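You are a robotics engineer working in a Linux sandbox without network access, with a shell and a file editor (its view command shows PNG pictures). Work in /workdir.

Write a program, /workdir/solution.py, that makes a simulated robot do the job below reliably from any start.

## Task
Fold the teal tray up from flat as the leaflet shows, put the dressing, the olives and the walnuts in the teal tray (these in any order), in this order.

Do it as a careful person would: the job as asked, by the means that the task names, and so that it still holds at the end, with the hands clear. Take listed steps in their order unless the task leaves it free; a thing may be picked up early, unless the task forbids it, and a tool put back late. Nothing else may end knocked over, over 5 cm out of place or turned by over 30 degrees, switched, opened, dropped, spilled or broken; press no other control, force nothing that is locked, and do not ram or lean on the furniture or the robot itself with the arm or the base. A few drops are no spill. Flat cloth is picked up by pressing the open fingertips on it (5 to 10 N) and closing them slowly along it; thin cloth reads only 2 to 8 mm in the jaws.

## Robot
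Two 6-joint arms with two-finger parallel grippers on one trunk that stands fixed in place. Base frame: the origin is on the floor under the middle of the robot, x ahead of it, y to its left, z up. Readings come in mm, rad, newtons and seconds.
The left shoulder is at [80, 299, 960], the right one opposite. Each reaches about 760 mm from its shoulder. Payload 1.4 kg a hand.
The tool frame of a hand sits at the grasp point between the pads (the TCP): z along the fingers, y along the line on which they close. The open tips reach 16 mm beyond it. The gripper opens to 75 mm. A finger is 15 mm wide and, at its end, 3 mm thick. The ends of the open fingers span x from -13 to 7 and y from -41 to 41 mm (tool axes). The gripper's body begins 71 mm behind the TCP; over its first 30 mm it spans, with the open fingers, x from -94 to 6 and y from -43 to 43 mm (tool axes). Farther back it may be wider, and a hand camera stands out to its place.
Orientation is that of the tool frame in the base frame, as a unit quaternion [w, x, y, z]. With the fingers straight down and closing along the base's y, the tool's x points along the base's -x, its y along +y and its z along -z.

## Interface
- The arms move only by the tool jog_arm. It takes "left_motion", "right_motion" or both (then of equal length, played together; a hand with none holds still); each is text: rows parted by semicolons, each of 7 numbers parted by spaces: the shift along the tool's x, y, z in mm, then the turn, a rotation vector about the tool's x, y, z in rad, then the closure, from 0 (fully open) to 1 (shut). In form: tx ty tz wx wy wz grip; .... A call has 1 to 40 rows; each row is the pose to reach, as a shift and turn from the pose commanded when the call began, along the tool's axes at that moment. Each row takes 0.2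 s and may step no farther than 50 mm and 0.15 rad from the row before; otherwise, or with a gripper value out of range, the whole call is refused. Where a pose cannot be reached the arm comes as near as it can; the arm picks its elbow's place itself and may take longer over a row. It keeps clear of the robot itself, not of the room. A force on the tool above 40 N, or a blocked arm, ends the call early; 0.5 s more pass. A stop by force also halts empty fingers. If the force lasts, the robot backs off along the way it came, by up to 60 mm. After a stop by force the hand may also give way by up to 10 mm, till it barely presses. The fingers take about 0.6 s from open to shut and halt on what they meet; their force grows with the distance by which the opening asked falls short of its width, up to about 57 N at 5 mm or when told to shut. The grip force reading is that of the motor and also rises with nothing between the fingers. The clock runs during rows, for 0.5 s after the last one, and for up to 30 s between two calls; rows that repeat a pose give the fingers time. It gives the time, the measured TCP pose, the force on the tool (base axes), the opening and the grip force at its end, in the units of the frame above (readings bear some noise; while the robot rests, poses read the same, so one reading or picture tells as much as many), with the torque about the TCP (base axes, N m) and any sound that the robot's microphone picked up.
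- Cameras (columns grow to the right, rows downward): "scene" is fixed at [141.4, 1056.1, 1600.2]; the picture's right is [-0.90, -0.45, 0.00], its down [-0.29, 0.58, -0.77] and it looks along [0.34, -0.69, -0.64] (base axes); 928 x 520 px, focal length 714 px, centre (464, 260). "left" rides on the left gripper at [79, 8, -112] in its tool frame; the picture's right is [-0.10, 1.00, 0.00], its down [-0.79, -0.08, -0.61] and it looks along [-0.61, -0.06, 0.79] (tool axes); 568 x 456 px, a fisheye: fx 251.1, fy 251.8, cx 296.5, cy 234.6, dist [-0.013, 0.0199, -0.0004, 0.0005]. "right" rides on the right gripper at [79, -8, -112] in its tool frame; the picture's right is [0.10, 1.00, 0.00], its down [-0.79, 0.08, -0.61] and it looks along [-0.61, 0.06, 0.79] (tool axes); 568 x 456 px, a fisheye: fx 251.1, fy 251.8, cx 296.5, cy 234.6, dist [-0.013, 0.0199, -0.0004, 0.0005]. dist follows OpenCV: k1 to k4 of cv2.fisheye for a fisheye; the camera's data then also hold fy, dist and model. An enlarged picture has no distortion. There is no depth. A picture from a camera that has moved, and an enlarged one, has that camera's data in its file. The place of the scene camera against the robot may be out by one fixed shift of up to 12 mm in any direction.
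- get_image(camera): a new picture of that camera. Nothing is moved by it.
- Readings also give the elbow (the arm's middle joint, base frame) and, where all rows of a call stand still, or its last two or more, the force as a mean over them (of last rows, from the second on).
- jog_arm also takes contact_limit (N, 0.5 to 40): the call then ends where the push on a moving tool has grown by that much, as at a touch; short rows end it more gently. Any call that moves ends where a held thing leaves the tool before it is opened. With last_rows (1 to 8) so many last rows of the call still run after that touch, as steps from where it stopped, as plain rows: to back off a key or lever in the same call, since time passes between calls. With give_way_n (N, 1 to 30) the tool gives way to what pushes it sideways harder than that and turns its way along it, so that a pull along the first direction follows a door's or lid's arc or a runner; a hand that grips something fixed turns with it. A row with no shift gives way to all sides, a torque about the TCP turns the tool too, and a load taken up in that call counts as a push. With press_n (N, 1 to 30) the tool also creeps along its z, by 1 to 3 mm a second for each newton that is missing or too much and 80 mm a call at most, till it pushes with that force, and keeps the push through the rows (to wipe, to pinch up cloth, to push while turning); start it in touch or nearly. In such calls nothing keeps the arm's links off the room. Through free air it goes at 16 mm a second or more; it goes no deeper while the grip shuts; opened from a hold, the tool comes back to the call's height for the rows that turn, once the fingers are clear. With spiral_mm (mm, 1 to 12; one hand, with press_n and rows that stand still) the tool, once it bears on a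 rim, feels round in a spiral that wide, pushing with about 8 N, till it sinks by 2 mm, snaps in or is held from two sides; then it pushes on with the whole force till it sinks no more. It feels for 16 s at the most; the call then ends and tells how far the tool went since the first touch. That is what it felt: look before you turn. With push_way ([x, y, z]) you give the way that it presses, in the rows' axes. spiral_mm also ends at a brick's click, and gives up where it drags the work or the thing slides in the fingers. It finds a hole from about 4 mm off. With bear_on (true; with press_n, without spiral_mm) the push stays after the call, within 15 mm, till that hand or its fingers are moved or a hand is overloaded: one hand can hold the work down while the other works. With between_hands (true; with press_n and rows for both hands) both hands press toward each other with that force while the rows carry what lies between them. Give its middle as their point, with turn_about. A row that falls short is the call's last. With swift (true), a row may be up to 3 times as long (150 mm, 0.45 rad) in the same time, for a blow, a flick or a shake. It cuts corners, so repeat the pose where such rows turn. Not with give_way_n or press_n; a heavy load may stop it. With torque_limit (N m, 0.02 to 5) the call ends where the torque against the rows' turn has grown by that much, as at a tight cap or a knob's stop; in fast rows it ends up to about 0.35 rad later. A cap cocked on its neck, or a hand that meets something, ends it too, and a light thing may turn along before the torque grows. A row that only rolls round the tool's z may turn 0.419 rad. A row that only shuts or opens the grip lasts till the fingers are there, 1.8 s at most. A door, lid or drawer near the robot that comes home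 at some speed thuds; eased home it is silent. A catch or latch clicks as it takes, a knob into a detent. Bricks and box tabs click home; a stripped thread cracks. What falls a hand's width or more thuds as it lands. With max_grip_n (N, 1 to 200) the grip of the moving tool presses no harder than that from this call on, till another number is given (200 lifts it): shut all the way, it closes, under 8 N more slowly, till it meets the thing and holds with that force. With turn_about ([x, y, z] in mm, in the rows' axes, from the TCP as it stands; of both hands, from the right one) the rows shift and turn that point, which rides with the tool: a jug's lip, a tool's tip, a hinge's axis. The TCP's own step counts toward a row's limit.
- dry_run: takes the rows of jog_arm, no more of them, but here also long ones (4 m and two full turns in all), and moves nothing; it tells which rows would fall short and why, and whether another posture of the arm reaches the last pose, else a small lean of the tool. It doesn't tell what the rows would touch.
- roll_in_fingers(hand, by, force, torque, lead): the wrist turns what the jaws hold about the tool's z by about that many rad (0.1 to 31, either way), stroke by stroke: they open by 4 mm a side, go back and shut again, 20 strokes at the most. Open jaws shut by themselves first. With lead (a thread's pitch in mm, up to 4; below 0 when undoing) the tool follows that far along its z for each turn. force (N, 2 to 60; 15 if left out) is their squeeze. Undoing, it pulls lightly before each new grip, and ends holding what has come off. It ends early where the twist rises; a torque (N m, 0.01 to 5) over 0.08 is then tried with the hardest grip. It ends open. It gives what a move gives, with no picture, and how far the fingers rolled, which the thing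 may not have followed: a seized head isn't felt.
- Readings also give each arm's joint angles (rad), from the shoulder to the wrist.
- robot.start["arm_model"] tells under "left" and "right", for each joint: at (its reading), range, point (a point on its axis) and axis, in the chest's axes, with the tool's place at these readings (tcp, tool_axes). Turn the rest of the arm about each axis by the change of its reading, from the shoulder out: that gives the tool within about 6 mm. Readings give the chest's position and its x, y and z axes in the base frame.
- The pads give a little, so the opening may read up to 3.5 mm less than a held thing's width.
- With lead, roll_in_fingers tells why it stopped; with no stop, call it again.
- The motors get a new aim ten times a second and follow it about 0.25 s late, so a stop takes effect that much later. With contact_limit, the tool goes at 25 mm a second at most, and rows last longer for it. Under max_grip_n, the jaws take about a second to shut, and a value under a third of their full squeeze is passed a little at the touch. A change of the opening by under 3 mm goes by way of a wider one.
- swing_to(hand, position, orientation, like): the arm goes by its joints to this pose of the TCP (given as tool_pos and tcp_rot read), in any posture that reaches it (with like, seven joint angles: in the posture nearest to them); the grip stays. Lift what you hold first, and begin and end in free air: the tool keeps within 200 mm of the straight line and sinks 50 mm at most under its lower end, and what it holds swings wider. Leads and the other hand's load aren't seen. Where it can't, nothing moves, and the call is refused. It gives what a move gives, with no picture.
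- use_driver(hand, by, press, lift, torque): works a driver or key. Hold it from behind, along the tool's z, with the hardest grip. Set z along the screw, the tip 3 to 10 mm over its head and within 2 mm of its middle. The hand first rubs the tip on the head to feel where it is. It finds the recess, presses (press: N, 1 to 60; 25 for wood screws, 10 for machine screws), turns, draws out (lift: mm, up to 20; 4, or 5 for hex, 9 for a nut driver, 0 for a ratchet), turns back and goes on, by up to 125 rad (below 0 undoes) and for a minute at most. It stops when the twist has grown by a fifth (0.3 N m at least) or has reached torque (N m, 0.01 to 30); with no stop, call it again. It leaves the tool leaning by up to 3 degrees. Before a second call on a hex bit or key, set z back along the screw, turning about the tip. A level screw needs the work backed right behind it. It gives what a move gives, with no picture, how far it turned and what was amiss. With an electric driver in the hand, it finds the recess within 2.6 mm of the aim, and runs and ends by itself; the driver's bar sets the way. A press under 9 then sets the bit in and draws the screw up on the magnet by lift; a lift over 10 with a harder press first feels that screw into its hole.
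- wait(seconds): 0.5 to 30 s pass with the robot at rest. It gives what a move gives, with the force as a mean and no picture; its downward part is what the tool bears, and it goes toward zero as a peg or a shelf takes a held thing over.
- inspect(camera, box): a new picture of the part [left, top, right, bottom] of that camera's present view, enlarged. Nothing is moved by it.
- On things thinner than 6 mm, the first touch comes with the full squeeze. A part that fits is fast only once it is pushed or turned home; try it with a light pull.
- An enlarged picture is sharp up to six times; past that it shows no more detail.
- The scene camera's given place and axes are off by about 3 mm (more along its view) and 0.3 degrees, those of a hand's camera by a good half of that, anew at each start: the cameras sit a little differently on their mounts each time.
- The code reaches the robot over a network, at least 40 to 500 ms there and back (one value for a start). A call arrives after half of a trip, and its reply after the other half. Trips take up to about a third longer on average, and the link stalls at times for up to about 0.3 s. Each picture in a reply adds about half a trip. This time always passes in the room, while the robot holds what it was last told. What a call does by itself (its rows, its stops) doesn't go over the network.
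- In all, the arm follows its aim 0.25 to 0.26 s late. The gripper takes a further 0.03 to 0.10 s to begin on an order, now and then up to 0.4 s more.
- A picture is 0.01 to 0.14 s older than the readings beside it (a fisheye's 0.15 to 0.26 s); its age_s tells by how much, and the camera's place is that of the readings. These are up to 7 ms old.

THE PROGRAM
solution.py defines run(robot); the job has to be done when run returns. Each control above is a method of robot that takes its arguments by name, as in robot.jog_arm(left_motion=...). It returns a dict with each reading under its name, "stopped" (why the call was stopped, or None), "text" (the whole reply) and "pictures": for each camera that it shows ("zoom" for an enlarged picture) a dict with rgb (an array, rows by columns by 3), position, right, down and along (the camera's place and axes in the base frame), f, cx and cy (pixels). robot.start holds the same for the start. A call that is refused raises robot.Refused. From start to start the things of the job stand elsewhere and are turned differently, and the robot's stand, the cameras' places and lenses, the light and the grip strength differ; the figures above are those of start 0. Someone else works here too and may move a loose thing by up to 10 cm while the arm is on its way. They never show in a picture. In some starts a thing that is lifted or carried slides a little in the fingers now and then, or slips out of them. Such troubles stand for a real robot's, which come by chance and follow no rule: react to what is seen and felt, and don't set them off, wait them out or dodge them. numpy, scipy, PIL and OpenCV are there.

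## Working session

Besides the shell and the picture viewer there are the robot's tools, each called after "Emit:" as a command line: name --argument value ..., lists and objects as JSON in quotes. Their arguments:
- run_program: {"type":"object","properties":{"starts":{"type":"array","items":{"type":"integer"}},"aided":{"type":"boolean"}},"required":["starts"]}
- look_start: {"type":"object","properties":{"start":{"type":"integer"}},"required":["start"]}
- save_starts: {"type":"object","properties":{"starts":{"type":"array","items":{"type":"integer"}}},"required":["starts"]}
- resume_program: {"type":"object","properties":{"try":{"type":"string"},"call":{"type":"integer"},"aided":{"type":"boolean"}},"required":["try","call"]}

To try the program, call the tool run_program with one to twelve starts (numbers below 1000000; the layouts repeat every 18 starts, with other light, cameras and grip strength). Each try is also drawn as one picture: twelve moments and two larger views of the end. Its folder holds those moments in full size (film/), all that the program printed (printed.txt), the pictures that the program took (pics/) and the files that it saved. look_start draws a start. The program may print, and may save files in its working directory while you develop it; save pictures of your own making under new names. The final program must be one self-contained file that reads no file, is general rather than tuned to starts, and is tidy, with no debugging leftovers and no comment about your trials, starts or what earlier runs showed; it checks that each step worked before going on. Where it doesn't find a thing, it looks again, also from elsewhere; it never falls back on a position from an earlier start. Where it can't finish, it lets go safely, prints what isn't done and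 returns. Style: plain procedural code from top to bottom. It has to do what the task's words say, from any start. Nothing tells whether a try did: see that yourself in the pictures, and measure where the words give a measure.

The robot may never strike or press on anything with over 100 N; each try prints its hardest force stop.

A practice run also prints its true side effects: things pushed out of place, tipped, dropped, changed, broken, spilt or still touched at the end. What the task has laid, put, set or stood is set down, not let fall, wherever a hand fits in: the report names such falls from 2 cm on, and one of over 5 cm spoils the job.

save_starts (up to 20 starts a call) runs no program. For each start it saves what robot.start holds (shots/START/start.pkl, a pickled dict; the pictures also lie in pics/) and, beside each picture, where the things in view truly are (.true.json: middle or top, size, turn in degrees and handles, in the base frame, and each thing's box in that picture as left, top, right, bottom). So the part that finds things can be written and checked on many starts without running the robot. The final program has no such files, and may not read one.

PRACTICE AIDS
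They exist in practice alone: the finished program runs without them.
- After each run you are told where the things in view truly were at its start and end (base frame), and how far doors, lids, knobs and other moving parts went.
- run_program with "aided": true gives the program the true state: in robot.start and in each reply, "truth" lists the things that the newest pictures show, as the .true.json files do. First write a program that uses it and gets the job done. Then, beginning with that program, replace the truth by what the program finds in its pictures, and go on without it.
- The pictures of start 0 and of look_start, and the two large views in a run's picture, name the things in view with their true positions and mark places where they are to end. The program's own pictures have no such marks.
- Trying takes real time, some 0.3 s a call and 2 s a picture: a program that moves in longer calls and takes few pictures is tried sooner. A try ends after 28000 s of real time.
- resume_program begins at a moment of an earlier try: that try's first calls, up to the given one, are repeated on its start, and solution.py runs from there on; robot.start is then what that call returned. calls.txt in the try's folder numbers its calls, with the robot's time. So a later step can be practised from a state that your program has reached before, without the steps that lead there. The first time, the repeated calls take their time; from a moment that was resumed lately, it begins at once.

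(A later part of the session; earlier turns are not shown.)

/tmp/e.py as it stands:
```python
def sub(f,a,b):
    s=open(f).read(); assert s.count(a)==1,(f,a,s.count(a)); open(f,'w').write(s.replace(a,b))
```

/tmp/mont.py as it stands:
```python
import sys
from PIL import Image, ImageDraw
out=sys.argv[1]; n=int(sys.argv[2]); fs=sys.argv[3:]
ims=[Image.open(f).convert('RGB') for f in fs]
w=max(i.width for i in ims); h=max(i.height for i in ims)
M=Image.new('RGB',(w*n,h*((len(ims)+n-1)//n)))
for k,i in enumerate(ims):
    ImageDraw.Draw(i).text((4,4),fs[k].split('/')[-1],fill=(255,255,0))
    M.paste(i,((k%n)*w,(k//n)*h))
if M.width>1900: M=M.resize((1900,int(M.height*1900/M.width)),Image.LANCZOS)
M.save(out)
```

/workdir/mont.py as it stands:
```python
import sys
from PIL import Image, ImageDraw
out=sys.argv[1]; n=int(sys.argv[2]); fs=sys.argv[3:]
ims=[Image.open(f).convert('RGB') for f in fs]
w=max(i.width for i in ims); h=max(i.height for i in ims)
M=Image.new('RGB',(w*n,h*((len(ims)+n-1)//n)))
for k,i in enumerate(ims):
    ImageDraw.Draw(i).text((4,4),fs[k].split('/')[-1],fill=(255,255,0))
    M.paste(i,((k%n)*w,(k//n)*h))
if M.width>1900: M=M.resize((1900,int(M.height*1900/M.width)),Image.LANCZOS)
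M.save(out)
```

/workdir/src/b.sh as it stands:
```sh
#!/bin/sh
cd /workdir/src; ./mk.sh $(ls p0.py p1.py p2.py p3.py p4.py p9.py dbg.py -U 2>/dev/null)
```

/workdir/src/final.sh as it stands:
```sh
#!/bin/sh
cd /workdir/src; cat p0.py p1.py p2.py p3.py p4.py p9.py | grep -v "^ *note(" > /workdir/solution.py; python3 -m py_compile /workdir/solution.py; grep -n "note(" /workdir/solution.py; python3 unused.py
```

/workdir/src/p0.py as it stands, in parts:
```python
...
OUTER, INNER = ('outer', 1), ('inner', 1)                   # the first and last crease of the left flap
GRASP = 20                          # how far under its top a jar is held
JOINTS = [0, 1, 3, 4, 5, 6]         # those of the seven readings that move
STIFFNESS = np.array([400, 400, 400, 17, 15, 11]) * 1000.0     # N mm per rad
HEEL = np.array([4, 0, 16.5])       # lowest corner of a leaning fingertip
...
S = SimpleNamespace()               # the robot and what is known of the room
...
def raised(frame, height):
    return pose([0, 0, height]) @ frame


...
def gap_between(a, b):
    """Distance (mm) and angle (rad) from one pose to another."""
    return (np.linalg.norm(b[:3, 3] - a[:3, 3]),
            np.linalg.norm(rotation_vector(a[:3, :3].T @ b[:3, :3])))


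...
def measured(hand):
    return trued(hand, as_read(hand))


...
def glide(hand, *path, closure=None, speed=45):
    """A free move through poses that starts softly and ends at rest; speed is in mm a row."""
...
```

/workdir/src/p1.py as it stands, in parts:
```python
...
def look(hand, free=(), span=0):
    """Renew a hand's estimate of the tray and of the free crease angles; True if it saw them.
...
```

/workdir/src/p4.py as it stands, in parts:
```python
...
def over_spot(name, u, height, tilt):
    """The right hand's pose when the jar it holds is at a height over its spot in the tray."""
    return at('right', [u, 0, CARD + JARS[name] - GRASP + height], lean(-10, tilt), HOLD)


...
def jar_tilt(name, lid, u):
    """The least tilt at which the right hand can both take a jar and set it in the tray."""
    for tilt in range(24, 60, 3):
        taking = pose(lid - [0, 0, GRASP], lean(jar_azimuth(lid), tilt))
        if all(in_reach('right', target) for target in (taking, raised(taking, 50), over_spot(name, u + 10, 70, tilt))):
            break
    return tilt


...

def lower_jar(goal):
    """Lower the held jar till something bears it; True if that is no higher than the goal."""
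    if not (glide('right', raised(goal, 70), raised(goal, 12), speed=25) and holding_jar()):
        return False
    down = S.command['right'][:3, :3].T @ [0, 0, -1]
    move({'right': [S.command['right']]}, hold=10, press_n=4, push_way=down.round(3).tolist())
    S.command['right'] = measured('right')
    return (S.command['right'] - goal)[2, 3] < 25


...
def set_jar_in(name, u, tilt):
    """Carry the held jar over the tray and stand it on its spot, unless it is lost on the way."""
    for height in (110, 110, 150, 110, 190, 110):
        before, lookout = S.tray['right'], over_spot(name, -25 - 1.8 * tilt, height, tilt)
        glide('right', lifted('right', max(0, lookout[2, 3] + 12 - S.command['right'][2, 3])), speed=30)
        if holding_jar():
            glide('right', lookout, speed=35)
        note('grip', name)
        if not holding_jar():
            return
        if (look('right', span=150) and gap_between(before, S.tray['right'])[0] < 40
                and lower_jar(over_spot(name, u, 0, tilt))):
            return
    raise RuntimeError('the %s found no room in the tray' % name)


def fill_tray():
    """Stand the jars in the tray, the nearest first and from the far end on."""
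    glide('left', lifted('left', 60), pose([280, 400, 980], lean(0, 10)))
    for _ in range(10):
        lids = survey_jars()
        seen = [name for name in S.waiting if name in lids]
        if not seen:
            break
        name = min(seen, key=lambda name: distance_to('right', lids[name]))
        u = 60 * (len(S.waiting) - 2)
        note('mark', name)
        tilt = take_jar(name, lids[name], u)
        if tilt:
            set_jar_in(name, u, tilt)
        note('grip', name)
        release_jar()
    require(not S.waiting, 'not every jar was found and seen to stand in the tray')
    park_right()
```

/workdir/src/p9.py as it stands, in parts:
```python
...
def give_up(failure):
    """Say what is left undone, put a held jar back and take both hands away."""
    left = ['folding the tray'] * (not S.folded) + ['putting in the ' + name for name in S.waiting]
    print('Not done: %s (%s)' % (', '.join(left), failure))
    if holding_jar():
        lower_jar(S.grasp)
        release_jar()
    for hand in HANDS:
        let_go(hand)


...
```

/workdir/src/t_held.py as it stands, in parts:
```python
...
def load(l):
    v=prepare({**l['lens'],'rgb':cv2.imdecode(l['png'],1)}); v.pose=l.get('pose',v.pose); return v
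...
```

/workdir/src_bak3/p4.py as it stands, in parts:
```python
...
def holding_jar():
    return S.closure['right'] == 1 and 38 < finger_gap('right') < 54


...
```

```bash
cd /workdir; cmp solution.py solution_v105.py && echo same; tail -62 runs/106_start433/calls.txt | awk '{printf "%s:%s:%s ", $1,$2,substr($4,1,3)} END{print ""}'; python3 - <<'E'
import json,glob
for f in sorted(glob.glob('runs/106_start433/pics/*.json'))[-22:]:
    j=json.load(open(f)); print(f.split('/')[-1],[round(x) for x in j['position']],[round(x,2) for x in j['along']])
E
```

```text
same
389:721.6:jog 390:724.4:jog 391:725.9:jog 392:728.1:jog 393:732.4:jog 394:732.5:get 395:735.1:jog 396:735.2:get 397:736.8:jog 398:736.9:get 399:739.1:jog 400:741.6:jog 401:744.2:jog 402:748.4:jog 403:748.4:get 404:751.7:jog 405:754.5:jog 406:755.9:jog 407:758.1:jog 408:762.0:jog 409:762.1:get 410:764.7:jog 411:764.8:get 412:766.4:jog 413:766.5:get 414:768.9:jog 415:771.6:jog 416:774.2:jog 417:778.8:jog 418:778.8:get 419:781.7:jog 420:783.2:wai 421:786.0:jog 422:788.2:jog 423:789.7:wai 424:791.3:jog 425:791.3:get 426:793.6:jog 427:795.0:jog 428:795.0:get 429:798.3:jog 430:799.9:wai 431:802.6:jog 432:804.9:jog 433:806.4:wai 434:808.0:jog 435:809.5:wai 436:809.6:get 437:812.1:jog 438:813.5:jog 439:813.6:get 440:815.2:jog 441:817.2:jog 442:817.2:get 443:824.1:jog 444:826.8:jog 445:828.6:jog 446:830.8:jog 447:832.1:jog 448:833.9:jog 449:835.0:jog 450:836.8:jog 
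390_right.json [264, 2, 872] [0.2, 0.94, -0.29]
393_right.json [265, 4, 875] [0.2, 0.94, -0.29]
396_left.json [278, 322, 951] [0.77, -0.24, -0.6]
398_left.json [304, 424, 896] [0.72, -0.45, -0.52]
423_left.json [408, 345, 885] [-0.26, -0.92, -0.28]
428_right.json [213, -224, 1130] [0.87, 0.18, -0.47]
431_right.json [220, -389, 926] [0.43, 0.86, -0.26]
433_right.json [226, -393, 884] [0.43, 0.87, -0.26]
438_right.json [274, -45, 947] [0.36, 0.89, -0.27]
444_right.json [208, -220, 1126] [0.88, 0.16, -0.46]
446_right.json [215, -334, 960] [0.78, 0.47, -0.41]
448_right.json [235, -334, 919] [0.8, 0.45, -0.41]
454_right.json [288, -24, 978] [0.34, 0.85, -0.41]
460_right.json [210, -221, 1122] [0.88, 0.16, -0.44]
462_right.json [271, -292, 972] [0.9, 0.15, -0.41]
464_right.json [296, -297, 928] [0.9, 0.13, -0.41]
469_right.json [285, -23, 987] [0.37, 0.84, -0.41]
477_right.json [282, -25, 984] [0.36, 0.81, -0.46]
480_right.json [284, -22, 1025] [0.37, 0.83, -0.41]
488_right.json [276, -40, 983] [0.38, 0.81, -0.45]
491_right.json [279, -37, 1066] [0.39, 0.83, -0.41]
494_right.json [278, -35, 987] [0.39, 0.83, -0.4]
```

```bash
cd /workdir/runs/106_start433/pics; python3 /workdir/mont.py /tmp/m.png 3 454_right.png 460_right.png 464_right.png 469_right.png 477_right.png 494_right.png
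```

```text
(no output)
```

View /tmp/m.png

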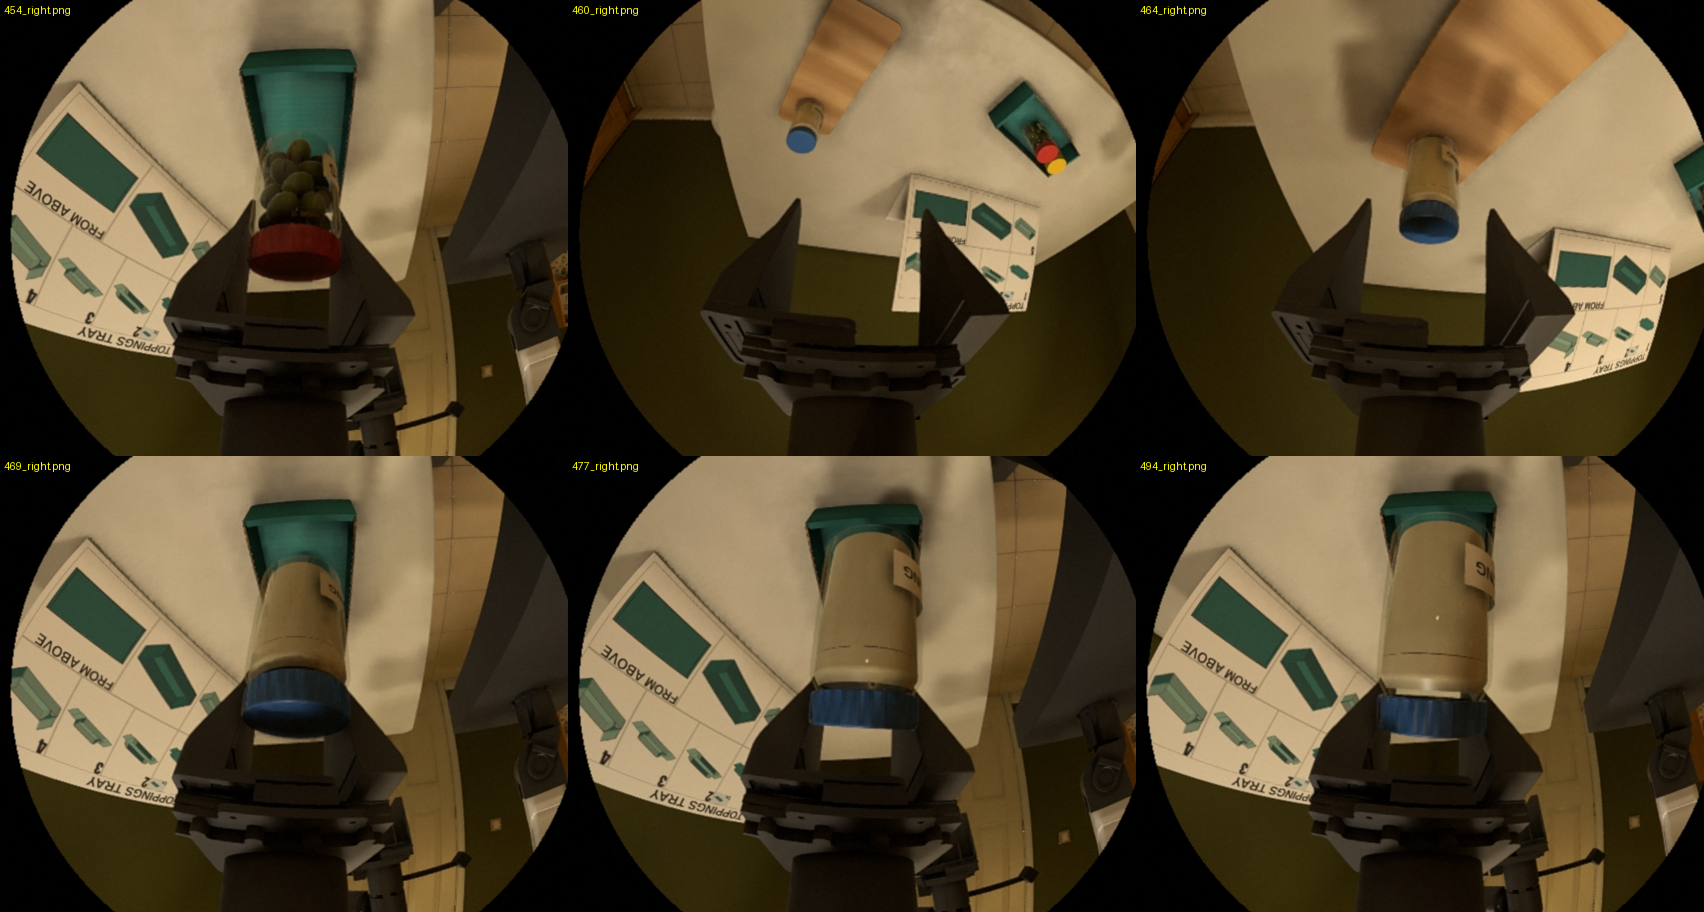

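```bash
cd /workdir; cat > solution.py <<'E'
def run(robot):
    r=robot.start
    print({k:r.get(k) for k in ('right_tool_pos','right_wrist_force','right_finger_gap','right_joint angles')}, [l[:200] for l in r['text'].split('\n') if not l.startswith(('left_','right_','left j','right j','chest','time'))])
    for c in ('right','scene','left'):
        for t in robot.get_image(camera=c)['truth']:
            if c!='left' and t['name'] in('dressing','olives','walnuts','teal tray'): print(c,t['name'],t['centre'],t.get('tilt'),t.get('yaw'))
E
```

```text
(no output)
```

Emit:
resume_program --try "106_start433" --call 419 --aided true

```text
start 433: the program ran to its end; ended at 782 s after 3 calls; force stops 0; side effects: topping dressing is still touched; picture: runs/107_start433/film.png
truly, at the start (base frame, mm): teal tray middle [381.0, 89.0, 741.0], turned -50.0 degrees; dressing middle [462.0, -272.0, 796.0], turned -159.0 degrees; teal tray inside top [384.0, 91.0, 742.0], turned -50.0 degrees; olives middle [385.0, -248.0, 790.0], turned -151.0 degrees; walnuts middle [309.0, -225.0, 783.0], turned -143.0 degrees; teal tray front wall middle [330.0, 45.0, 741.0], turned to -0.0 degrees (shut 90.0, open 0.0); teal tray left front ear middle [252.0, 140.0, 741.0], turned to 0.0 degrees (shut 90.0, open 0.0); teal tray left outer wall middle [299.0, 186.0, 741.0], turned to 0.0 degrees (shut 90.0, open 0.0); teal tray back wall middle [433.0, 132.0, 741.0], turned to -0.0 degrees (shut 90.0, open 0.0); teal tray left wall top middle [284.0, 203.0, 741.0], turned to -0.0 degrees (shut 90.0, open 0.0); prep board middle [385.0, -248.0, 746.0], turned -107.0 degrees; teal tray left back ear middle [352.0, 224.0, 741.0], turned to 0.0 degrees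 (shut 90.0, open 0.0); teal tray left inner wall middle [269.0, 221.0, 741.0], turned to -0.0 degrees (shut 90.0, open 0.0); teal tray right front ear middle [411.0, -47.0, 741.0], turned to 0.0 degrees (shut 90.0, open 0.0); teal tray right outer wall middle [463.0, -8.0, 741.0], turned to 0.0 degrees (shut 90.0, open 0.0); teal tray right wall top middle [478.0, -26.0, 741.0], turned to -0.0 degrees (shut 90.0, open 0.0)
truly, at the end (base frame, mm): teal tray middle [361.0, 144.0, 741.0], turned -105.0 degrees; dressing middle [339.0, 74.0, 822.0], turned -101.0 degrees; teal tray inside top [365.0, 143.0, 742.0], turned -105.0 degrees; olives middle [364.0, 137.0, 780.0], turned -114.0 degrees; walnuts middle [386.0, 201.0, 773.0], turned -141.0 degrees; teal tray right wall top middle [334.0, 44.0, 783.0], turned to 96.9 degrees (shut 90.0, open 0.0); teal tray back wall middle [406.0, 132.0, 762.0], turned to 88.6 degrees (shut 90.0, open 0.0); teal tray front wall middle [316.0, 156.0, 762.0], turned to 89.8 degrees (shut 90.0, open 0.0); teal tray right inner wall middle [335.0, 47.0, 762.0], turned to 82.3 degrees (shut 90.0, open 0.0); teal tray right outer wall middle [334.0, 42.0, 762.0], turned to 89.2 degrees (shut 90.0, open 0.0); teal tray left wall top middle [388.0, 245.0, 783.0], turned to 90.7 degrees (shut 90.0, open 0.0); teal tray left outer wall middle [388.0, 247.0, 762.0], turned to 89.3 degrees (shut 90.0, open 0.0); tray leaflet middle [668.0, 164.0, 873.0], turned -89.0 degrees; prep board middle [385.0, -249.0, 746.0], turned -107.0 degrees
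truly, parts that move: teal tray front wall turns from 90 (shut) to 0 (open) degrees: -0 at the start, -0.1 to 145.8 on the way, 89.8 at the end; teal tray left front ear turns from 90 (shut) to 0 (open) degrees: 0 at the start, -19.9 to 167.4 on the way, 89.3 at the end; teal tray left outer wall turns from 90 (shut) to 0 (open) degrees: 0 at the start, -0.1 to 90.7 on the way, 89.3 at the end; teal tray back wall turns from 90 (shut) to 0 (open) degrees: -0 at the start, -0 to 145.9 on the way, 88.6 at the end; teal tray left wall top turns from 90 (shut) to 0 (open) degrees: -0 at the start, -0 to 103.5 on the way, 90.7 at the end; teal tray left back ear turns from 90 (shut) to 0 (open) degrees: 0 at the start, -19.8 to 164.2 on the way, 89.3 at the end; teal tray left inner wall turns from 90 (shut) to 0 (open) degrees: -0 at the start, -0 to 107.7 on the way, 88.3 at the end; teal tray right front ear turns from 90 (shut) to 0 (open) degrees: 0 at the start, -19.9 to 164.6 on the way, 89.3 at the end
{'right_tool_pos': [346.1, 116.2, 840.4], 'right_wrist_force': [-0.9, 3.2, 9.5], 'right_finger_gap': 39.2, 'right_joint angles': [0.942, 0.661, 0.0, 1.567, 0.344, 1.464, -0.103]} []
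right teal tray [361.0, 144.0, 741.0] 0 -105.0
right dressing [339.0, 74.0, 822.0] 15 -101.0
right olives [364.0, 137.0, 780.0] 0 -114.0
right walnuts [386.0, 201.0, 773.0] 0 -141.0
scene teal tray [361.0, 144.0, 741.0] 0 -105.0
scene dressing [339.0, 74.0, 822.0] 15 -101.0
scene olives [364.0, 137.0, 780.0] 0 -114.0
scene walnuts [386.0, 201.0, 773.0] 0 -141.0
```

```bash
cd /workdir; cp solution.py /tmp/peek.py; cp solution_v105.py solution.py; ls runs/107_start433/pics
```

```text
473_right.json
473_right.png
474_scene.json
474_scene.png
475_left.json
475_left.png
```

```bash
cd /workdir/src; cat > /tmp/e1.py <<'E'
exec(open('/tmp/e.py').read())
sub('p0.py','''GRASP = 20                          # how far under its top a jar is held
''','''GRASP = 20                          # how far under its top a jar is held
SPOTS = (77, 24, -45)               # the u at which the hand sets down one jar after the other
''')
sub('p4.py','over_spot(name, u + 10, 70, tilt)','over_spot(name, u, 50, tilt)')
sub('p4.py','''def lower_jar(goal):
    """Lower the held jar till something bears it; True if that is no higher than the goal."""
    if not (glide('right', raised(goal, 70), raised(goal, 12), speed=25) and holding_jar()):''','''def lower_jar(entry, goal):
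    """Bring the held jar down over an entry and on to a goal; True if it is borne no higher than that."""
    if not (glide('right', raised(entry, 70), raised(entry, 22), raised(goal, 12), speed=25) and holding_jar()):''')
sub('p4.py','''    """Carry the held jar over the tray and stand it on its spot, unless it is lost on the way."""
''','''    """Carry the held jar over the tray and stand it on its spot, unless it is lost on the way.

    A jar for the far half goes in where there is room and is moved up, to leave room for the next."""
    run_in = 28 * (u > 0)
''')
sub('p4.py','''        if (look('right', span=150) and gap_between(before, S.tray['right'])[0] < 40
                and lower_jar(over_spot(name, u, 0, tilt))):
            return
''','''        if look('right', span=150) and gap_between(before, S.tray['right'])[0] < 40:
            goal = over_spot(name, u, 0, tilt)
            if lower_jar(over_spot(name, u - run_in, 0, tilt), goal):
                return
            on_wall = (measured('right') - goal)[2, 3] < 50         # or else on the last jar's lid
            u += 12 if on_wall and u < 0 else -12
''')
sub('p4.py','u = 60 * (len(S.waiting) - 2)','u = SPOTS[-len(S.waiting)]')
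sub('p9.py','lower_jar(S.grasp)','lower_jar(S.grasp, S.grasp)')
E
python3 /tmp/e1.py && ./final.sh && ./b.sh; tail -40 ../runs/106_start431/calls.txt | awk '{printf "%s:%s:%s ", $1,$2,substr($4,1,3)} END{print ""}'
```

```text
unused top set()
glide undefined {'speed', 'closure'}
1324 lines; longest 118 []
406:766.2:jog 407:767.8:jog 408:770.0:jog 409:773.9:jog 410:774.0:get 411:777.7:jog 412:777.7:get 413:779.7:jog 414:779.7:get 415:781.5:jog 416:781.5:get 417:783.8:jog 418:786.4:jog 419:788.8:jog 420:793.6:jog 421:795.2:jog 422:795.3:get 423:798.0:jog 424:799.5:wai 425:802.3:jog 426:804.5:jog 427:806.1:wai 428:807.6:jog 429:809.2:wai 430:809.3:get 431:812.0:jog 432:813.6:wai 433:816.4:jog 434:819.0:jog 435:820.5:wai 436:822.1:jog 437:823.7:wai 438:823.7:get 439:825.8:jog 440:827.6:jog 441:829.4:jog 442:831.6:jog 443:835.4:jog 444:835.5:get 445:838.1:jog 
```

Emit:
run_program --starts '[433,431,407,414,411]' --aided true

```text
start 433: the program ran to its end; ended at 805 s after 435 calls; force stops 0; side effects: none; picture: runs/108_start433/film.png
truly, at the start (base frame, mm): teal tray middle [381.0, 89.0, 741.0], turned -50.0 degrees; dressing middle [462.0, -272.0, 796.0], turned -159.0 degrees; teal tray inside top [384.0, 91.0, 742.0], turned -50.0 degrees; olives middle [385.0, -248.0, 790.0], turned -151.0 degrees; walnuts middle [309.0, -225.0, 783.0], turned -143.0 degrees; teal tray front wall middle [330.0, 45.0, 741.0], turned to -0.0 degrees (shut 90.0, open 0.0); teal tray left front ear middle [252.0, 140.0, 741.0], turned to 0.0 degrees (shut 90.0, open 0.0); teal tray left outer wall middle [299.0, 186.0, 741.0], turned to 0.0 degrees (shut 90.0, open 0.0); teal tray back wall middle [433.0, 132.0, 741.0], turned to -0.0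 degrees (shut 90.0, open 0.0); teal tray left wall top middle [284.0, 203.0, 741.0], turned to -0.0 degrees (shut 90.0, open 0.0); prep board middle [385.0, -248.0, 746.0], turned -107.0 degrees; teal tray left back ear middle [352.0, 224.0, 741.0], turned to 0.0 degrees (shut 90.0, open 0.0); teal tray left inner wall middle [269.0, 221.0, 741.0], turned to -0.0 degrees (shut 90.0, open 0.0); teal tray right front ear middle [411.0, -47.0, 741.0], turned to 0.0 degrees (shut 90.0, open 0.0); teal tray right outer wall middle [463.0, -8.0, 741.0], turned to 0.0 degrees (shut 90.0, open 0.0); teal tray right wall top middle [478.0, -26.0, 741.0], turned to -0.0 degrees (shut 90.0, open 0.0)
truly, at the end (base frame, mm): teal tray middle [363.0, 143.0, 741.0], turned -106.0 degrees; dressing middle [348.0, 91.0, 786.0], turned -101.0 degrees; teal tray inside top [367.0, 142.0, 742.0], turned -106.0 degrees; olives middle [374.0, 155.0, 780.0], turned -116.0 degrees; walnuts middle [392.0, 211.0, 773.0], turned -142.0 degrees; prep board middle [385.0, -249.0, 746.0], turned -107.0 degrees; teal tray left wall top middle [393.0, 242.0, 783.0], turned to 90.9 degrees (shut 90.0, open 0.0); teal tray left outer wall middle [393.0, 244.0, 762.0], turned to 89.3 degrees (shut 90.0, open 0.0); teal tray left inner wall middle [392.0, 239.0, 762.0], turned to 88.1 degrees (shut 90.0, open 0.0); teal tray right wall top middle [334.0, 43.0, 783.0], turned to 90.6 degrees (shut 90.0, open 0.0); teal tray right outer wall middle [333.0, 41.0, 762.0], turned to 89.3 degrees (shut 90.0, open 0.0); teal tray right inner wall middle [335.0, 46.0, 763.0], turned to 88.4 degrees (shut 90.0, open 0.0); teal tray right front ear middle [308.0, 51.0, 760.0], turned to 89.3 degrees (shut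 90.0, open 0.0); teal tray front wall middle [319.0, 156.0, 762.0], turned to 89.5 degrees (shut 90.0, open 0.0); teal tray back wall middle [407.0, 130.0, 762.0], turned to 90.0 degrees (shut 90.0, open 0.0)
truly, parts that move: teal tray front wall turns from 90 (shut) to 0 (open) degrees: -0 at the start, -0.1 to 145.9 on the way, 89.5 at the end; teal tray left front ear turns from 90 (shut) to 0 (open) degrees: 0 at the start, -20.2 to 161.9 on the way, 89.3 at the end; teal tray left outer wall turns from 90 (shut) to 0 (open) degrees: 0 at the start, -0.1 to 90.7 on the way, 89.3 at the end; teal tray back wall turns from 90 (shut) to 0 (open) degrees: -0 at the start, -0 to 149.7 on the way, 90 at the end; teal tray left wall top turns from 90 (shut) to 0 (open) degrees: -0 at the start, -0 to 103.8 on the way, 90.9 at the end; teal tray left back ear turns from 90 (shut) to 0 (open) degrees: 0 at the start, -27.8 to 168.4 on the way, 89.4 at the end; teal tray left inner wall turns from 90 (shut) to 0 (open) degrees: -0 at the start, -0 to 107.5 on the way, 88.1 at the end; teal tray right front ear turns from 90 (shut) to 0 (open) degrees: 0 at the start, -20.2 to 163 on the way, 89.3 at the end

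start 431: the program ran to its end; ended at 825 s after 433 calls; force stops 0; side effects: none; picture: runs/108_start431/film.png
truly, at the start (base frame, mm): teal tray middle [442.0, 24.0, 741.0], turned -36.0 degrees; dressing middle [527.0, -262.0, 796.0], turned 8.0 degrees; teal tray inside top [444.0, 27.0, 742.0], turned -36.0 degrees; olives middle [597.0, -301.0, 790.0], turned 16.0 degrees; walnuts middle [666.0, -341.0, 783.0], turned 24.0 degrees; teal tray left front ear middle [304.0, 42.0, 741.0], turned to 0.0 degrees (shut 90.0, open 0.0); teal tray left wall top middle [320.0, 112.0, 741.0], turned to -0.0 degrees (shut 90.0, open 0.0); teal tray left inner wall middle [302.0, 125.0, 741.0], turned to -0.0 degrees (shut 90.0, open 0.0); teal tray left outer wall middle [339.0, 98.0, 741.0], turned to 0.0 degrees (shut 90.0, open 0.0); teal tray front wall middle [403.0, -31.0, 741.0], turned to -0.0 degrees (shut 90.0, open 0.0); teal tray left back ear middle [381.0, 148.0, 741.0], turned to 0.0 degrees (shut 90.0, open 0.0); teal tray back wall middle [481.0, 78.0, 741.0], turned to -0.0 degrees (shut 90.0, open 0.0); teal tray right front ear middle [503.0, -101.0, 741.0], turned to 0.0 degrees (shut 90.0, open 0.0); teal tray right outer wall middle [545.0, -50.0, 741.0], turned to 0.0 degrees (shut 90.0, open 0.0); teal tray right back ear middle [580.0, 5.0, 741.0], turned to 0.0 degrees (shut 90.0, open 0.0); teal tray right wall top middle [564.0, -64.0, 741.0], turned to -0.0 degrees (shut 90.0, open 0.0)
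truly, at the end (base frame, mm): teal tray middle [371.0, 148.0, 741.0], turned -102.0 degrees; dressing middle [385.0, 218.0, 786.0], turned 72.0 degrees; teal tray inside top [375.0, 147.0, 742.0], turned -102.0 degrees; olives middle [375.0, 170.0, 780.0], turned 84.0 degrees; walnuts middle [358.0, 102.0, 773.0], turned 95.0 degrees; teal tray left wall top middle [393.0, 250.0, 783.0], turned to 88.7 degrees (shut 90.0, open 0.0); teal tray left outer wall middle [394.0, 252.0, 762.0], turned to 89.3 degrees (shut 90.0, open 0.0); teal tray left inner wall middle [393.0, 247.0, 763.0], turned to 90.3 degrees (shut 90.0, open 0.0); teal tray right wall top middle [349.0, 47.0, 783.0], turned to 89.5 degrees (shut 90.0, open 0.0); teal tray right outer wall middle [348.0, 45.0, 762.0], turned to 89.3 degrees (shut 90.0, open 0.0); teal tray right inner wall middle [349.0, 50.0, 763.0], turned to 89.5 degrees (shut 90.0, open 0.0); teal tray right back ear middle [375.0, 41.0, 760.0], turned to 89.4 degrees (shut 90.0, open 0.0); teal tray right front ear middle [322.0, 53.0, 760.0], turned to 89.3 degrees (shut 90.0, open 0.0); teal tray front wall middle [326.0, 158.0, 762.0], turned to 89.9 degrees (shut 90.0, open 0.0); teal tray back wall middle [416.0, 138.0, 762.0], turned to 90.3 degrees (shut 90.0, open 0.0); prep board middle [597.0, -302.0, 746.0], turned 60.0 degrees
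truly, parts that move: teal tray left front ear turns from 90 (shut) to 0 (open) degrees: 0 at the start, -17.2 to 167.2 on the way, 89.3 at the end; teal tray left wall top turns from 90 (shut) to 0 (open) degrees: -0 at the start, -0 to 103.7 on the way, 88.7 at the end; teal tray left inner wall turns from 90 (shut) to 0 (open) degrees: -0 at the start, -0 to 103.8 on the way, 90.3 at the end; teal tray left outer wall turns from 90 (shut) to 0 (open) degrees: 0 at the start, -0.1 to 90.7 on the way, 89.3 at the end; teal tray front wall turns from 90 (shut) to 0 (open) degrees: -0 at the start, -0.1 to 145 on the way, 89.9 at the end; teal tray left back ear turns from 90 (shut) to 0 (open) degrees: 0 at the start, -9.6 to 164.4 on the way, 89.4 at the end; teal tray back wall turns from 90 (shut) to 0 (open) degrees: -0 at the start, -0 to 141.8 on the way, 90.3 at the end; teal tray right front ear turns from 90 (shut) to 0 (open) degrees: 0 at the start, -17.2 to 164.2 on the way, 89.3 at the end

start 407: the program ran to its end; ended at 808 s after 425 calls; force stops 0; side effects: none; picture: runs/108_start407/film.png
truly, at the start (base frame, mm): teal tray middle [461.0, 333.0, 741.0], turned -101.0 degrees; dressing middle [530.0, -128.0, 796.0], turned -132.0 degrees; teal tray inside top [465.0, 333.0, 742.0], turned -101.0 degrees; olives middle [451.0, -142.0, 790.0], turned -124.0 degrees; walnuts middle [372.0, -155.0, 783.0], turned -116.0 degrees; teal tray right front ear middle [373.0, 226.0, 741.0], turned to 0.0 degrees (shut 90.0, open 0.0); teal tray front wall middle [395.0, 347.0, 741.0], turned to -0.0 degrees (shut 90.0, open 0.0); teal tray right outer wall middle [436.0, 209.0, 741.0], turned to 0.0 degrees (shut 90.0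, open 0.0); teal tray right wall top middle [431.0, 186.0, 741.0], turned to -0.0 degrees (shut 90.0, open 0.0); teal tray right inner wall middle [427.0, 164.0, 741.0], turned to -0.0 degrees (shut 90.0, open 0.0); teal tray left front ear middle [421.0, 466.0, 741.0], turned to 0.0 degrees (shut 90.0, open 0.0); teal tray right back ear middle [501.0, 200.0, 741.0], turned to 0.0 degrees (shut 90.0, open 0.0); teal tray back wall middle [527.0, 320.0, 741.0], turned to -0.0 degrees (shut 90.0, open 0.0); teal tray left outer wall middle [486.0, 458.0, 741.0], turned to 0.0 degrees (shut 90.0, open 0.0); teal tray left wall top middle [491.0, 481.0, 741.0], turned to -0.0 degrees (shut 90.0, open 0.0); teal tray left inner wall middle [495.0, 503.0, 741.0], turned to -0.0 degrees (shut 90.0, open 0.0)
truly, at the end (base frame, mm): teal tray middle [356.0, 136.0, 741.0], turned -104.0 degrees; dressing middle [340.0, 80.0, 786.0], turned -85.0 degrees; teal tray inside top [360.0, 135.0, 742.0], turned -104.0 degrees; olives middle [354.0, 146.0, 780.0], turned -79.0 degrees; walnuts middle [369.0, 202.0, 773.0], turned -86.0 degrees; teal tray left wall top middle [382.0, 237.0, 783.0], turned to 88.0 degrees (shut 90.0, open 0.0); teal tray left outer wall middle [383.0, 239.0, 762.0], turned to 89.3 degrees (shut 90.0, open 0.0); teal tray left inner wall middle [381.0, 234.0, 763.0], turned to 91.0 degrees (shut 90.0, open 0.0); prep board middle [451.0, -142.0, 746.0], turned -80.0 degrees; teal tray right wall top middle [331.0, 36.0, 783.0], turned to 88.5 degrees (shut 90.0, open 0.0); teal tray right outer wall middle [330.0, 34.0, 762.0], turned to 89.3 degrees (shut 90.0, open 0.0); teal tray right inner wall middle [331.0, 39.0, 763.0], turned to 90.5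 degrees (shut 90.0, open 0.0); teal tray right front ear middle [305.0, 43.0, 760.0], turned to 89.4 degrees (shut 90.0, open 0.0); teal tray front wall middle [312.0, 148.0, 762.0], turned to 90.2 degrees (shut 90.0, open 0.0); teal tray back wall middle [401.0, 125.0, 762.0], turned to 90.8 degrees (shut 90.0, open 0.0)
truly, parts that move: teal tray right front ear turns from 90 (shut) to 0 (open) degrees: 0 at the start, -26.6 to 172 on the way, 89.4 at the end; teal tray front wall turns from 90 (shut) to 0 (open) degrees: -0 at the start, -0.1 to 148.2 on the way, 90.2 at the end; teal tray right outer wall turns from 90 (shut) to 0 (open) degrees: 0 at the start, -0.1 to 90.7 on the way, 89.3 at the end; teal tray right wall top turns from 90 (shut) to 0 (open) degrees: -0 at the start, -0 to 101.4 on the way, 88.5 at the end; teal tray right inner wall turns from 90 (shut) to 0 (open) degrees: -0 at the start, -0 to 107.7 on the way, 90.5 at the end; teal tray left front ear turns from 90 (shut) to 0 (open) degrees: 0 at the start, -26.6 to 162.9 on the way, 89.4 at the end; teal tray right back ear turns from 90 (shut) to 0 (open) degrees: 0 at the start, -78.1 to 167.6 on the way, 89.4 at the end; teal tray back wall turns from 90 (shut) to 0 (open) degrees: -0 at the start, -0 to 163.1 on the way, 90.8 at the end

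start 414: the program ran to its end; ended at 864 s after 417 calls; force stops 0; side effects: none; picture: runs/108_start414/film.png
truly, at the start (base frame, mm): teal tray middle [541.0, 276.0, 741.0], turned -98.0 degrees; dressing middle [450.0, -109.0, 796.0], turned 48.0 degrees; teal tray inside top [545.0, 275.0, 742.0], turned -98.0 degrees; olives middle [528.0, -95.0, 790.0], turned 56.0 degrees; walnuts middle [607.0, -81.0, 783.0], turned 64.0 degrees; teal tray right front ear middle [460.0, 163.0, 741.0], turned to 0.0 degrees (shut 90.0, open 0.0); teal tray front wall middle [475.0, 285.0, 741.0], turned to -0.0 degrees (shut 90.0, open 0.0); teal tray right outer wall middle [524.0, 150.0, 741.0], turned to 0.0 degrees (shut 90.0, open 0.0); teal tray right wall top middle [521.0, 127.0, 741.0], turned to -0.0 degrees (shut 90.0, open 0.0); teal tray right inner wall middle [518.0, 104.0, 741.0], turned to -0.0 degrees (shut 90.0, open 0.0); teal tray right back ear middle [589.0, 145.0, 741.0], turned to 0.0 degrees (shut 90.0, open 0.0); teal tray left front ear middle [493.0, 406.0, 741.0], turned to 0.0 degrees (shut 90.0, open 0.0); prep board middle [528.0, -95.0, 746.0], turned 100.0 degrees; teal tray back wall middle [608.0, 266.0, 741.0], turned to -0.0 degrees (shut 90.0, open 0.0)
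truly, at the end (base frame, mm): teal tray middle [417.0, 186.0, 741.0], turned -105.0 degrees; dressing middle [428.0, 253.0, 786.0], turned 88.0 degrees; teal tray inside top [421.0, 185.0, 742.0], turned -105.0 degrees; olives middle [417.0, 205.0, 780.0], turned 100.0 degrees; walnuts middle [403.0, 140.0, 773.0], turned 110.0 degrees; teal tray left wall top middle [444.0, 286.0, 783.0], turned to 88.0 degrees (shut 90.0, open 0.0); teal tray left outer wall middle [445.0, 288.0, 762.0], turned to 89.3 degrees (shut 90.0, open 0.0); teal tray left inner wall middle [443.0, 283.0, 763.0], turned to 91.0 degrees (shut 90.0, open 0.0); teal tray front wall middle [373.0, 197.0, 762.0], turned to 91.0 degrees (shut 90.0, open 0.0); prep board middle [528.0, -95.0, 746.0], turned 100.0 degrees; teal tray right wall top middle [390.0, 85.0, 783.0], turned to 91.6 degrees (shut 90.0, open 0.0); teal tray right outer wall middle [389.0, 83.0, 762.0], turned to 89.3 degrees (shut 90.0, open 0.0); teal tray right inner wall middle [391.0, 88.0, 762.0], turned to 87.5 degrees (shut 90.0, open 0.0); teal tray right back ear middle [416.0, 79.0, 760.0], turned to 89.4 degrees (shut 90.0, open 0.0); teal tray back wall middle [461.0, 174.0, 762.0], turned to 90.1 degrees (shut 90.0, open 0.0)
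truly, parts that move: teal tray right front ear turns from 90 (shut) to 0 (open) degrees: 0 at the start, -19.9 to 166.5 on the way, 89.4 at the end; teal tray front wall turns from 90 (shut) to 0 (open) degrees: -0 at the start, -0.1 to 145.9 on the way, 91 at the end; teal tray right outer wall turns from 90 (shut) to 0 (open) degrees: 0 at the start, -0.1 to 90.7 on the way, 89.3 at the end; teal tray right wall top turns from 90 (shut) to 0 (open) degrees: -0 at the start, -0 to 101.2 on the way, 91.6 at the end; teal tray right inner wall turns from 90 (shut) to 0 (open) degrees: -0 at the start, -0 to 107.8 on the way, 87.5 at the end; teal tray right back ear turns from 90 (shut) to 0 (open) degrees: 0 at the start, -20.2 to 167.6 on the way, 89.4 at the end; teal tray left front ear turns from 90 (shut) to 0 (open) degrees: 0 at the start, -19.9 to 160.7 on the way, 89.4 at the end; teal tray back wall turns from 90 (shut) to 0 (open) degrees: -0 at the start, -0 to 146.1 on the way, 90.1 at the end

start 411: the program ran to its end; ended at 802 s after 427 calls; force stops 1, the hardest at 44 N; side effects: none; picture: runs/108_start411/film.png
truly, at the start (base frame, mm): teal tray middle [482.0, 46.0, 741.0], turned -51.0 degrees; dressing middle [743.0, -198.0, 796.0], turned -138.0 degrees; teal tray inside top [485.0, 48.0, 742.0], turned -51.0 degrees; olives middle [663.0, -203.0, 790.0], turned -130.0 degrees; walnuts middle [584.0, -208.0, 783.0], turned -122.0 degrees; teal tray left front ear middle [354.0, 100.0, 741.0], turned to 0.0 degrees (shut 90.0, open 0.0); teal tray left inner wall middle [373.0, 181.0, 741.0], turned to -0.0 degrees (shut 90.0, open 0.0); teal tray left wall top middle [388.0, 163.0, 741.0], turned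 to -0.0 degrees (shut 90.0, open 0.0); teal tray left outer wall middle [402.0, 145.0, 741.0], turned to 0.0 degrees (shut 90.0, open 0.0); teal tray front wall middle [429.0, 4.0, 741.0], turned to -0.0 degrees (shut 90.0, open 0.0); teal tray left back ear middle [456.0, 182.0, 741.0], turned to 0.0 degrees (shut 90.0, open 0.0); teal tray right front ear middle [507.0, -91.0, 741.0], turned to 0.0 degrees (shut 90.0, open 0.0); teal tray back wall middle [534.0, 88.0, 741.0], turned to -0.0 degrees (shut 90.0, open 0.0); teal tray right outer wall middle [561.0, -53.0, 741.0], turned to 0.0 degrees (shut 90.0, open 0.0); teal tray right wall top middle [576.0, -72.0, 741.0], turned to -0.0 degrees (shut 90.0, open 0.0); teal tray right inner wall middle [590.0, -89.0, 741.0], turned to -0.0 degrees (shut 90.0, open 0.0)
truly, at the end (base frame, mm): teal tray middle [381.0, 144.0, 741.0], turned -104.0 degrees; dressing middle [371.0, 85.0, 786.0], turned -81.0 degrees; teal tray inside top [385.0, 143.0, 742.0], turned -104.0 degrees; olives middle [387.0, 162.0, 780.0], turned -73.0 degrees; walnuts middle [399.0, 209.0, 773.0], turned -65.0 degrees; teal tray left wall top middle [405.0, 245.0, 783.0], turned to 88.4 degrees (shut 90.0, open 0.0); teal tray left outer wall middle [406.0, 247.0, 762.0], turned to 89.3 degrees (shut 90.0, open 0.0); teal tray left inner wall middle [405.0, 242.0, 763.0], turned to 90.6 degrees (shut 90.0, open 0.0); teal tray right wall top middle [356.0, 43.0, 783.0], turned to 88.7 degrees (shut 90.0, open 0.0); teal tray right outer wall middle [355.0, 41.0, 762.0], turned to 89.3 degrees (shut 90.0, open 0.0); teal tray right inner wall middle [357.0, 46.0, 763.0], turned to 90.3 degrees (shut 90.0, open 0.0); teal tray right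 back ear middle [382.0, 37.0, 760.0], turned to 89.3 degrees (shut 90.0, open 0.0); teal tray front wall middle [336.0, 155.0, 762.0], turned to 90.3 degrees (shut 90.0, open 0.0); teal tray back wall middle [425.0, 133.0, 762.0], turned to 89.9 degrees (shut 90.0, open 0.0); prep board middle [663.0, -203.0, 746.0], turned -86.0 degrees
truly, parts that move: teal tray left front ear turns from 90 (shut) to 0 (open) degrees: 0 at the start, -11.8 to 171.9 on the way, 89.4 at the end; teal tray left inner wall turns from 90 (shut) to 0 (open) degrees: -0 at the start, -0 to 109.4 on the way, 90.6 at the end; teal tray left wall top turns from 90 (shut) to 0 (open) degrees: -0 at the start, -0 to 103.6 on the way, 88.4 at the end; teal tray left outer wall turns from 90 (shut) to 0 (open) degrees: 0 at the start, -0.1 to 90.7 on the way, 89.3 at the end; teal tray front wall turns from 90 (shut) to 0 (open) degrees: -0 at the start, -0 to 143 on the way, 90.3 at the end; teal tray left back ear turns from 90 (shut) to 0 (open) degrees: 0 at the start, -9.9 to 159.9 on the way, 89.3 at the end; teal tray right front ear turns from 90 (shut) to 0 (open) degrees: 0 at the start, -11.8 to 159 on the way, 89.4 at the end; teal tray back wall turns from 90 (shut) to 0 (open) degrees: -0 at the start, -0 to 142.1 on the way, 89.9 at the end
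```

```bash
cd /workdir; for d in runs/108_*; do echo $d; grep -E "grip |  ! |elbow|unsettled" $d/log.txt | grep -v click | awk '$1>330' | sed -E 's/tcp \[[^]]*\] c \[[^]]*\] //; s/\(\[[^]]*\], //; s/array//' | cut -c1-130; done
```

```text
runs/108_start407
385 724s   grip walnuts F [1. 1. 0.] g 46.5 0, ([-278.,  -85.,   43.]))
387 730s   grip walnuts F [ 0. -2. -2.] g 46.5 1, ([-85.,   3., 148.]))
390 737s   grip walnuts F [-2. -3.  4.] g 46.5 0, ([67.,  3., 33.]))
400 755s   grip olives F [-0.  1. -0.] g 46.2 0, ([-247., -159.,   50.]))
402 761s   grip olives F [-1. -0. -1.] g 46.2 1, ([-81.,   1., 159.]))
405 768s   grip olives F [1. 0. 6.] g 46.2 1, ([ 9.,  4., 40.]))
415 785s   grip dressing F [-0. -1. -0.] g 46.9 0, ([-215., -233.,   56.]))
417 792s   grip dressing F [-1. -1. -2.] g 46.9 2, ([-86.,   0., 164.]))
420 797s   grip dressing F [-2. -3.  5.] g 46.9 1, ([-58.,   2.,  46.]))
runs/108_start411
386 711s   grip walnuts F [1. 1. 0.] g 45.2 0, ([-293., -283.,   43.]))
388 718s   grip walnuts F [-1. -0. -1.] g 45.2 1, ([-99.,   3., 149.]))
391 725s   grip walnuts F [-0. -2.  6.] g 45.2 1, ([65., -1., 33.]))
401 744s   grip olives F [-4. -0. -1.] g 46.9 1, ([-269., -358.,   50.]))
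403 752s   grip olives F [-1. -3. -2.] g 46.9 1, ([-92.,  -2., 154.]))
406 758s   grip olives F [-1. -2.  5.] g 46.9 2, ([20., -0., 40.]))
416 777s   grip dressing F [-4.  0.  0.] g 43.9 0, ([-244., -434.,   56.]))
418 784s   grip dressing F [ 2.  0. -2.] g 43.9 1, ([-150.,    2.,  152.]))
421 790s   grip dressing F [-1. -2.  4.] g 43.9 1, ([-59.,  -4.,  46.]))
runs/108_start414
376 772s   grip dressing F [-1. -0.  1.] g 44.9 0, ([-271., -109.,   56.]))
378 778s   grip dressing F [-0.  0. -2.] g 44.9 2, ([-134.,   -4.,  159.]))
381 786s   grip dressing F [-0. -2.  3.] g 44.9 2, ([55., 10., 47.]))
392 806s   grip olives F [-0. -0.  0.] g 47.2 0, ([-240., -178.,   50.]))
394 812s   grip olives F [-2. -2. -2.] g 47.2 2, ([-100.,    2.,  153.]))
397 820s   grip olives F [-2. -4.  4.] g 47.2 1, ([19.,  6., 40.]))
407 840s   grip walnuts F [-3. -1. -1.] g 46.8 0, ([-207., -250.,   44.]))
409 846s   grip walnuts F [ 1.  1. -1.] g 46.8 1, ([-82.,   2., 149.]))
412 853s   grip walnuts F [-1. -2.  5.] g 46.8 1, ([-48.,   2.,  33.]))
runs/108_start431
388 731s   grip dressing F [-1. -1. -0.] g 47.0 0, ([-366., -238.,   56.]))
390 738s   grip dressing F [-2. -1. -2.] g 47.0 1, ([-90.,   3., 159.]))
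393 745s   grip dressing F [-2. -4.  2.] g 47.0 1, ([72.,  1., 46.]))
405 766s   grip olives F [-0. -1.  1.] g 47.2 0, ([-393., -315.,   50.]))
407 773s   grip olives F [ 0.  1. -1.] g 47.2 1, ([-70.,   2., 156.]))
410 780s   grip olives F [ 1. -1.  4.] g 47.2 1, ([22.,  1., 40.]))
422 800s   grip walnuts F [ 4.  0. -0.] g 46.8 0, ([-418., -390.,   43.]))
425 809s   grip walnuts F [-2. -2. -1.] g 46.6 1, ([-83.,   3., 142.]))
428 815s   grip walnuts F [-1. -2.  5.] g 46.6 1, ([-48.,   3.,  33.]))
runs/108_start433
393 719s   grip walnuts F [-2.  1. -1.] g 46.7 0, ([-369.,  -45.,   43.]))
395 726s   grip walnuts F [-1. -2. -2.] g 46.7 3, ([-88.,   9., 149.]))
398 733s   grip walnuts F [-3. -5.  5.] g 46.7 2, ([ 76., -12.,  33.]))
408 750s   grip olives F [0. 0. 2.] g 46.7 0, ([-374., -133.,   50.]))
410 757s   grip olives F [-1. -2. -2.] g 46.7 2, ([-79.,   1., 157.]))
413 763s   grip olives F [ 0. -0.  4.] g 46.7 2, ([16., -6., 41.]))
425 782s   grip dressing F [-2.  1. -1.] g 46.4 0, ([-376., -211.,   56.]))
427 789s   grip dressing F [-2. -1. -3.] g 46.4 1, ([-79.,   0., 160.]))
430 795s   grip dressing F [ 1. -2.  7.] g 45.9 0, ([-54.,   0.,  46.]))
```

```bash
cd /workdir && cat src/final.sh && src/final.sh; wc -l solution.py; python -c "import ast;ast.parse(open('/workdir/solution.py').read())"; grep -n "note(\|dbg\|truth" solution.py | head
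```

```text
#!/bin/sh
cd /workdir/src; cat p0.py p1.py p2.py p3.py p4.py p9.py | grep -v "^ *note(" > /workdir/solution.py; python3 -m py_compile /workdir/solution.py; grep -n "note(" /workdir/solution.py; python3 unused.py
unused top set()
glide undefined {'closure', 'speed'}
1324 lines; longest 118 []
1323 solution.py
```

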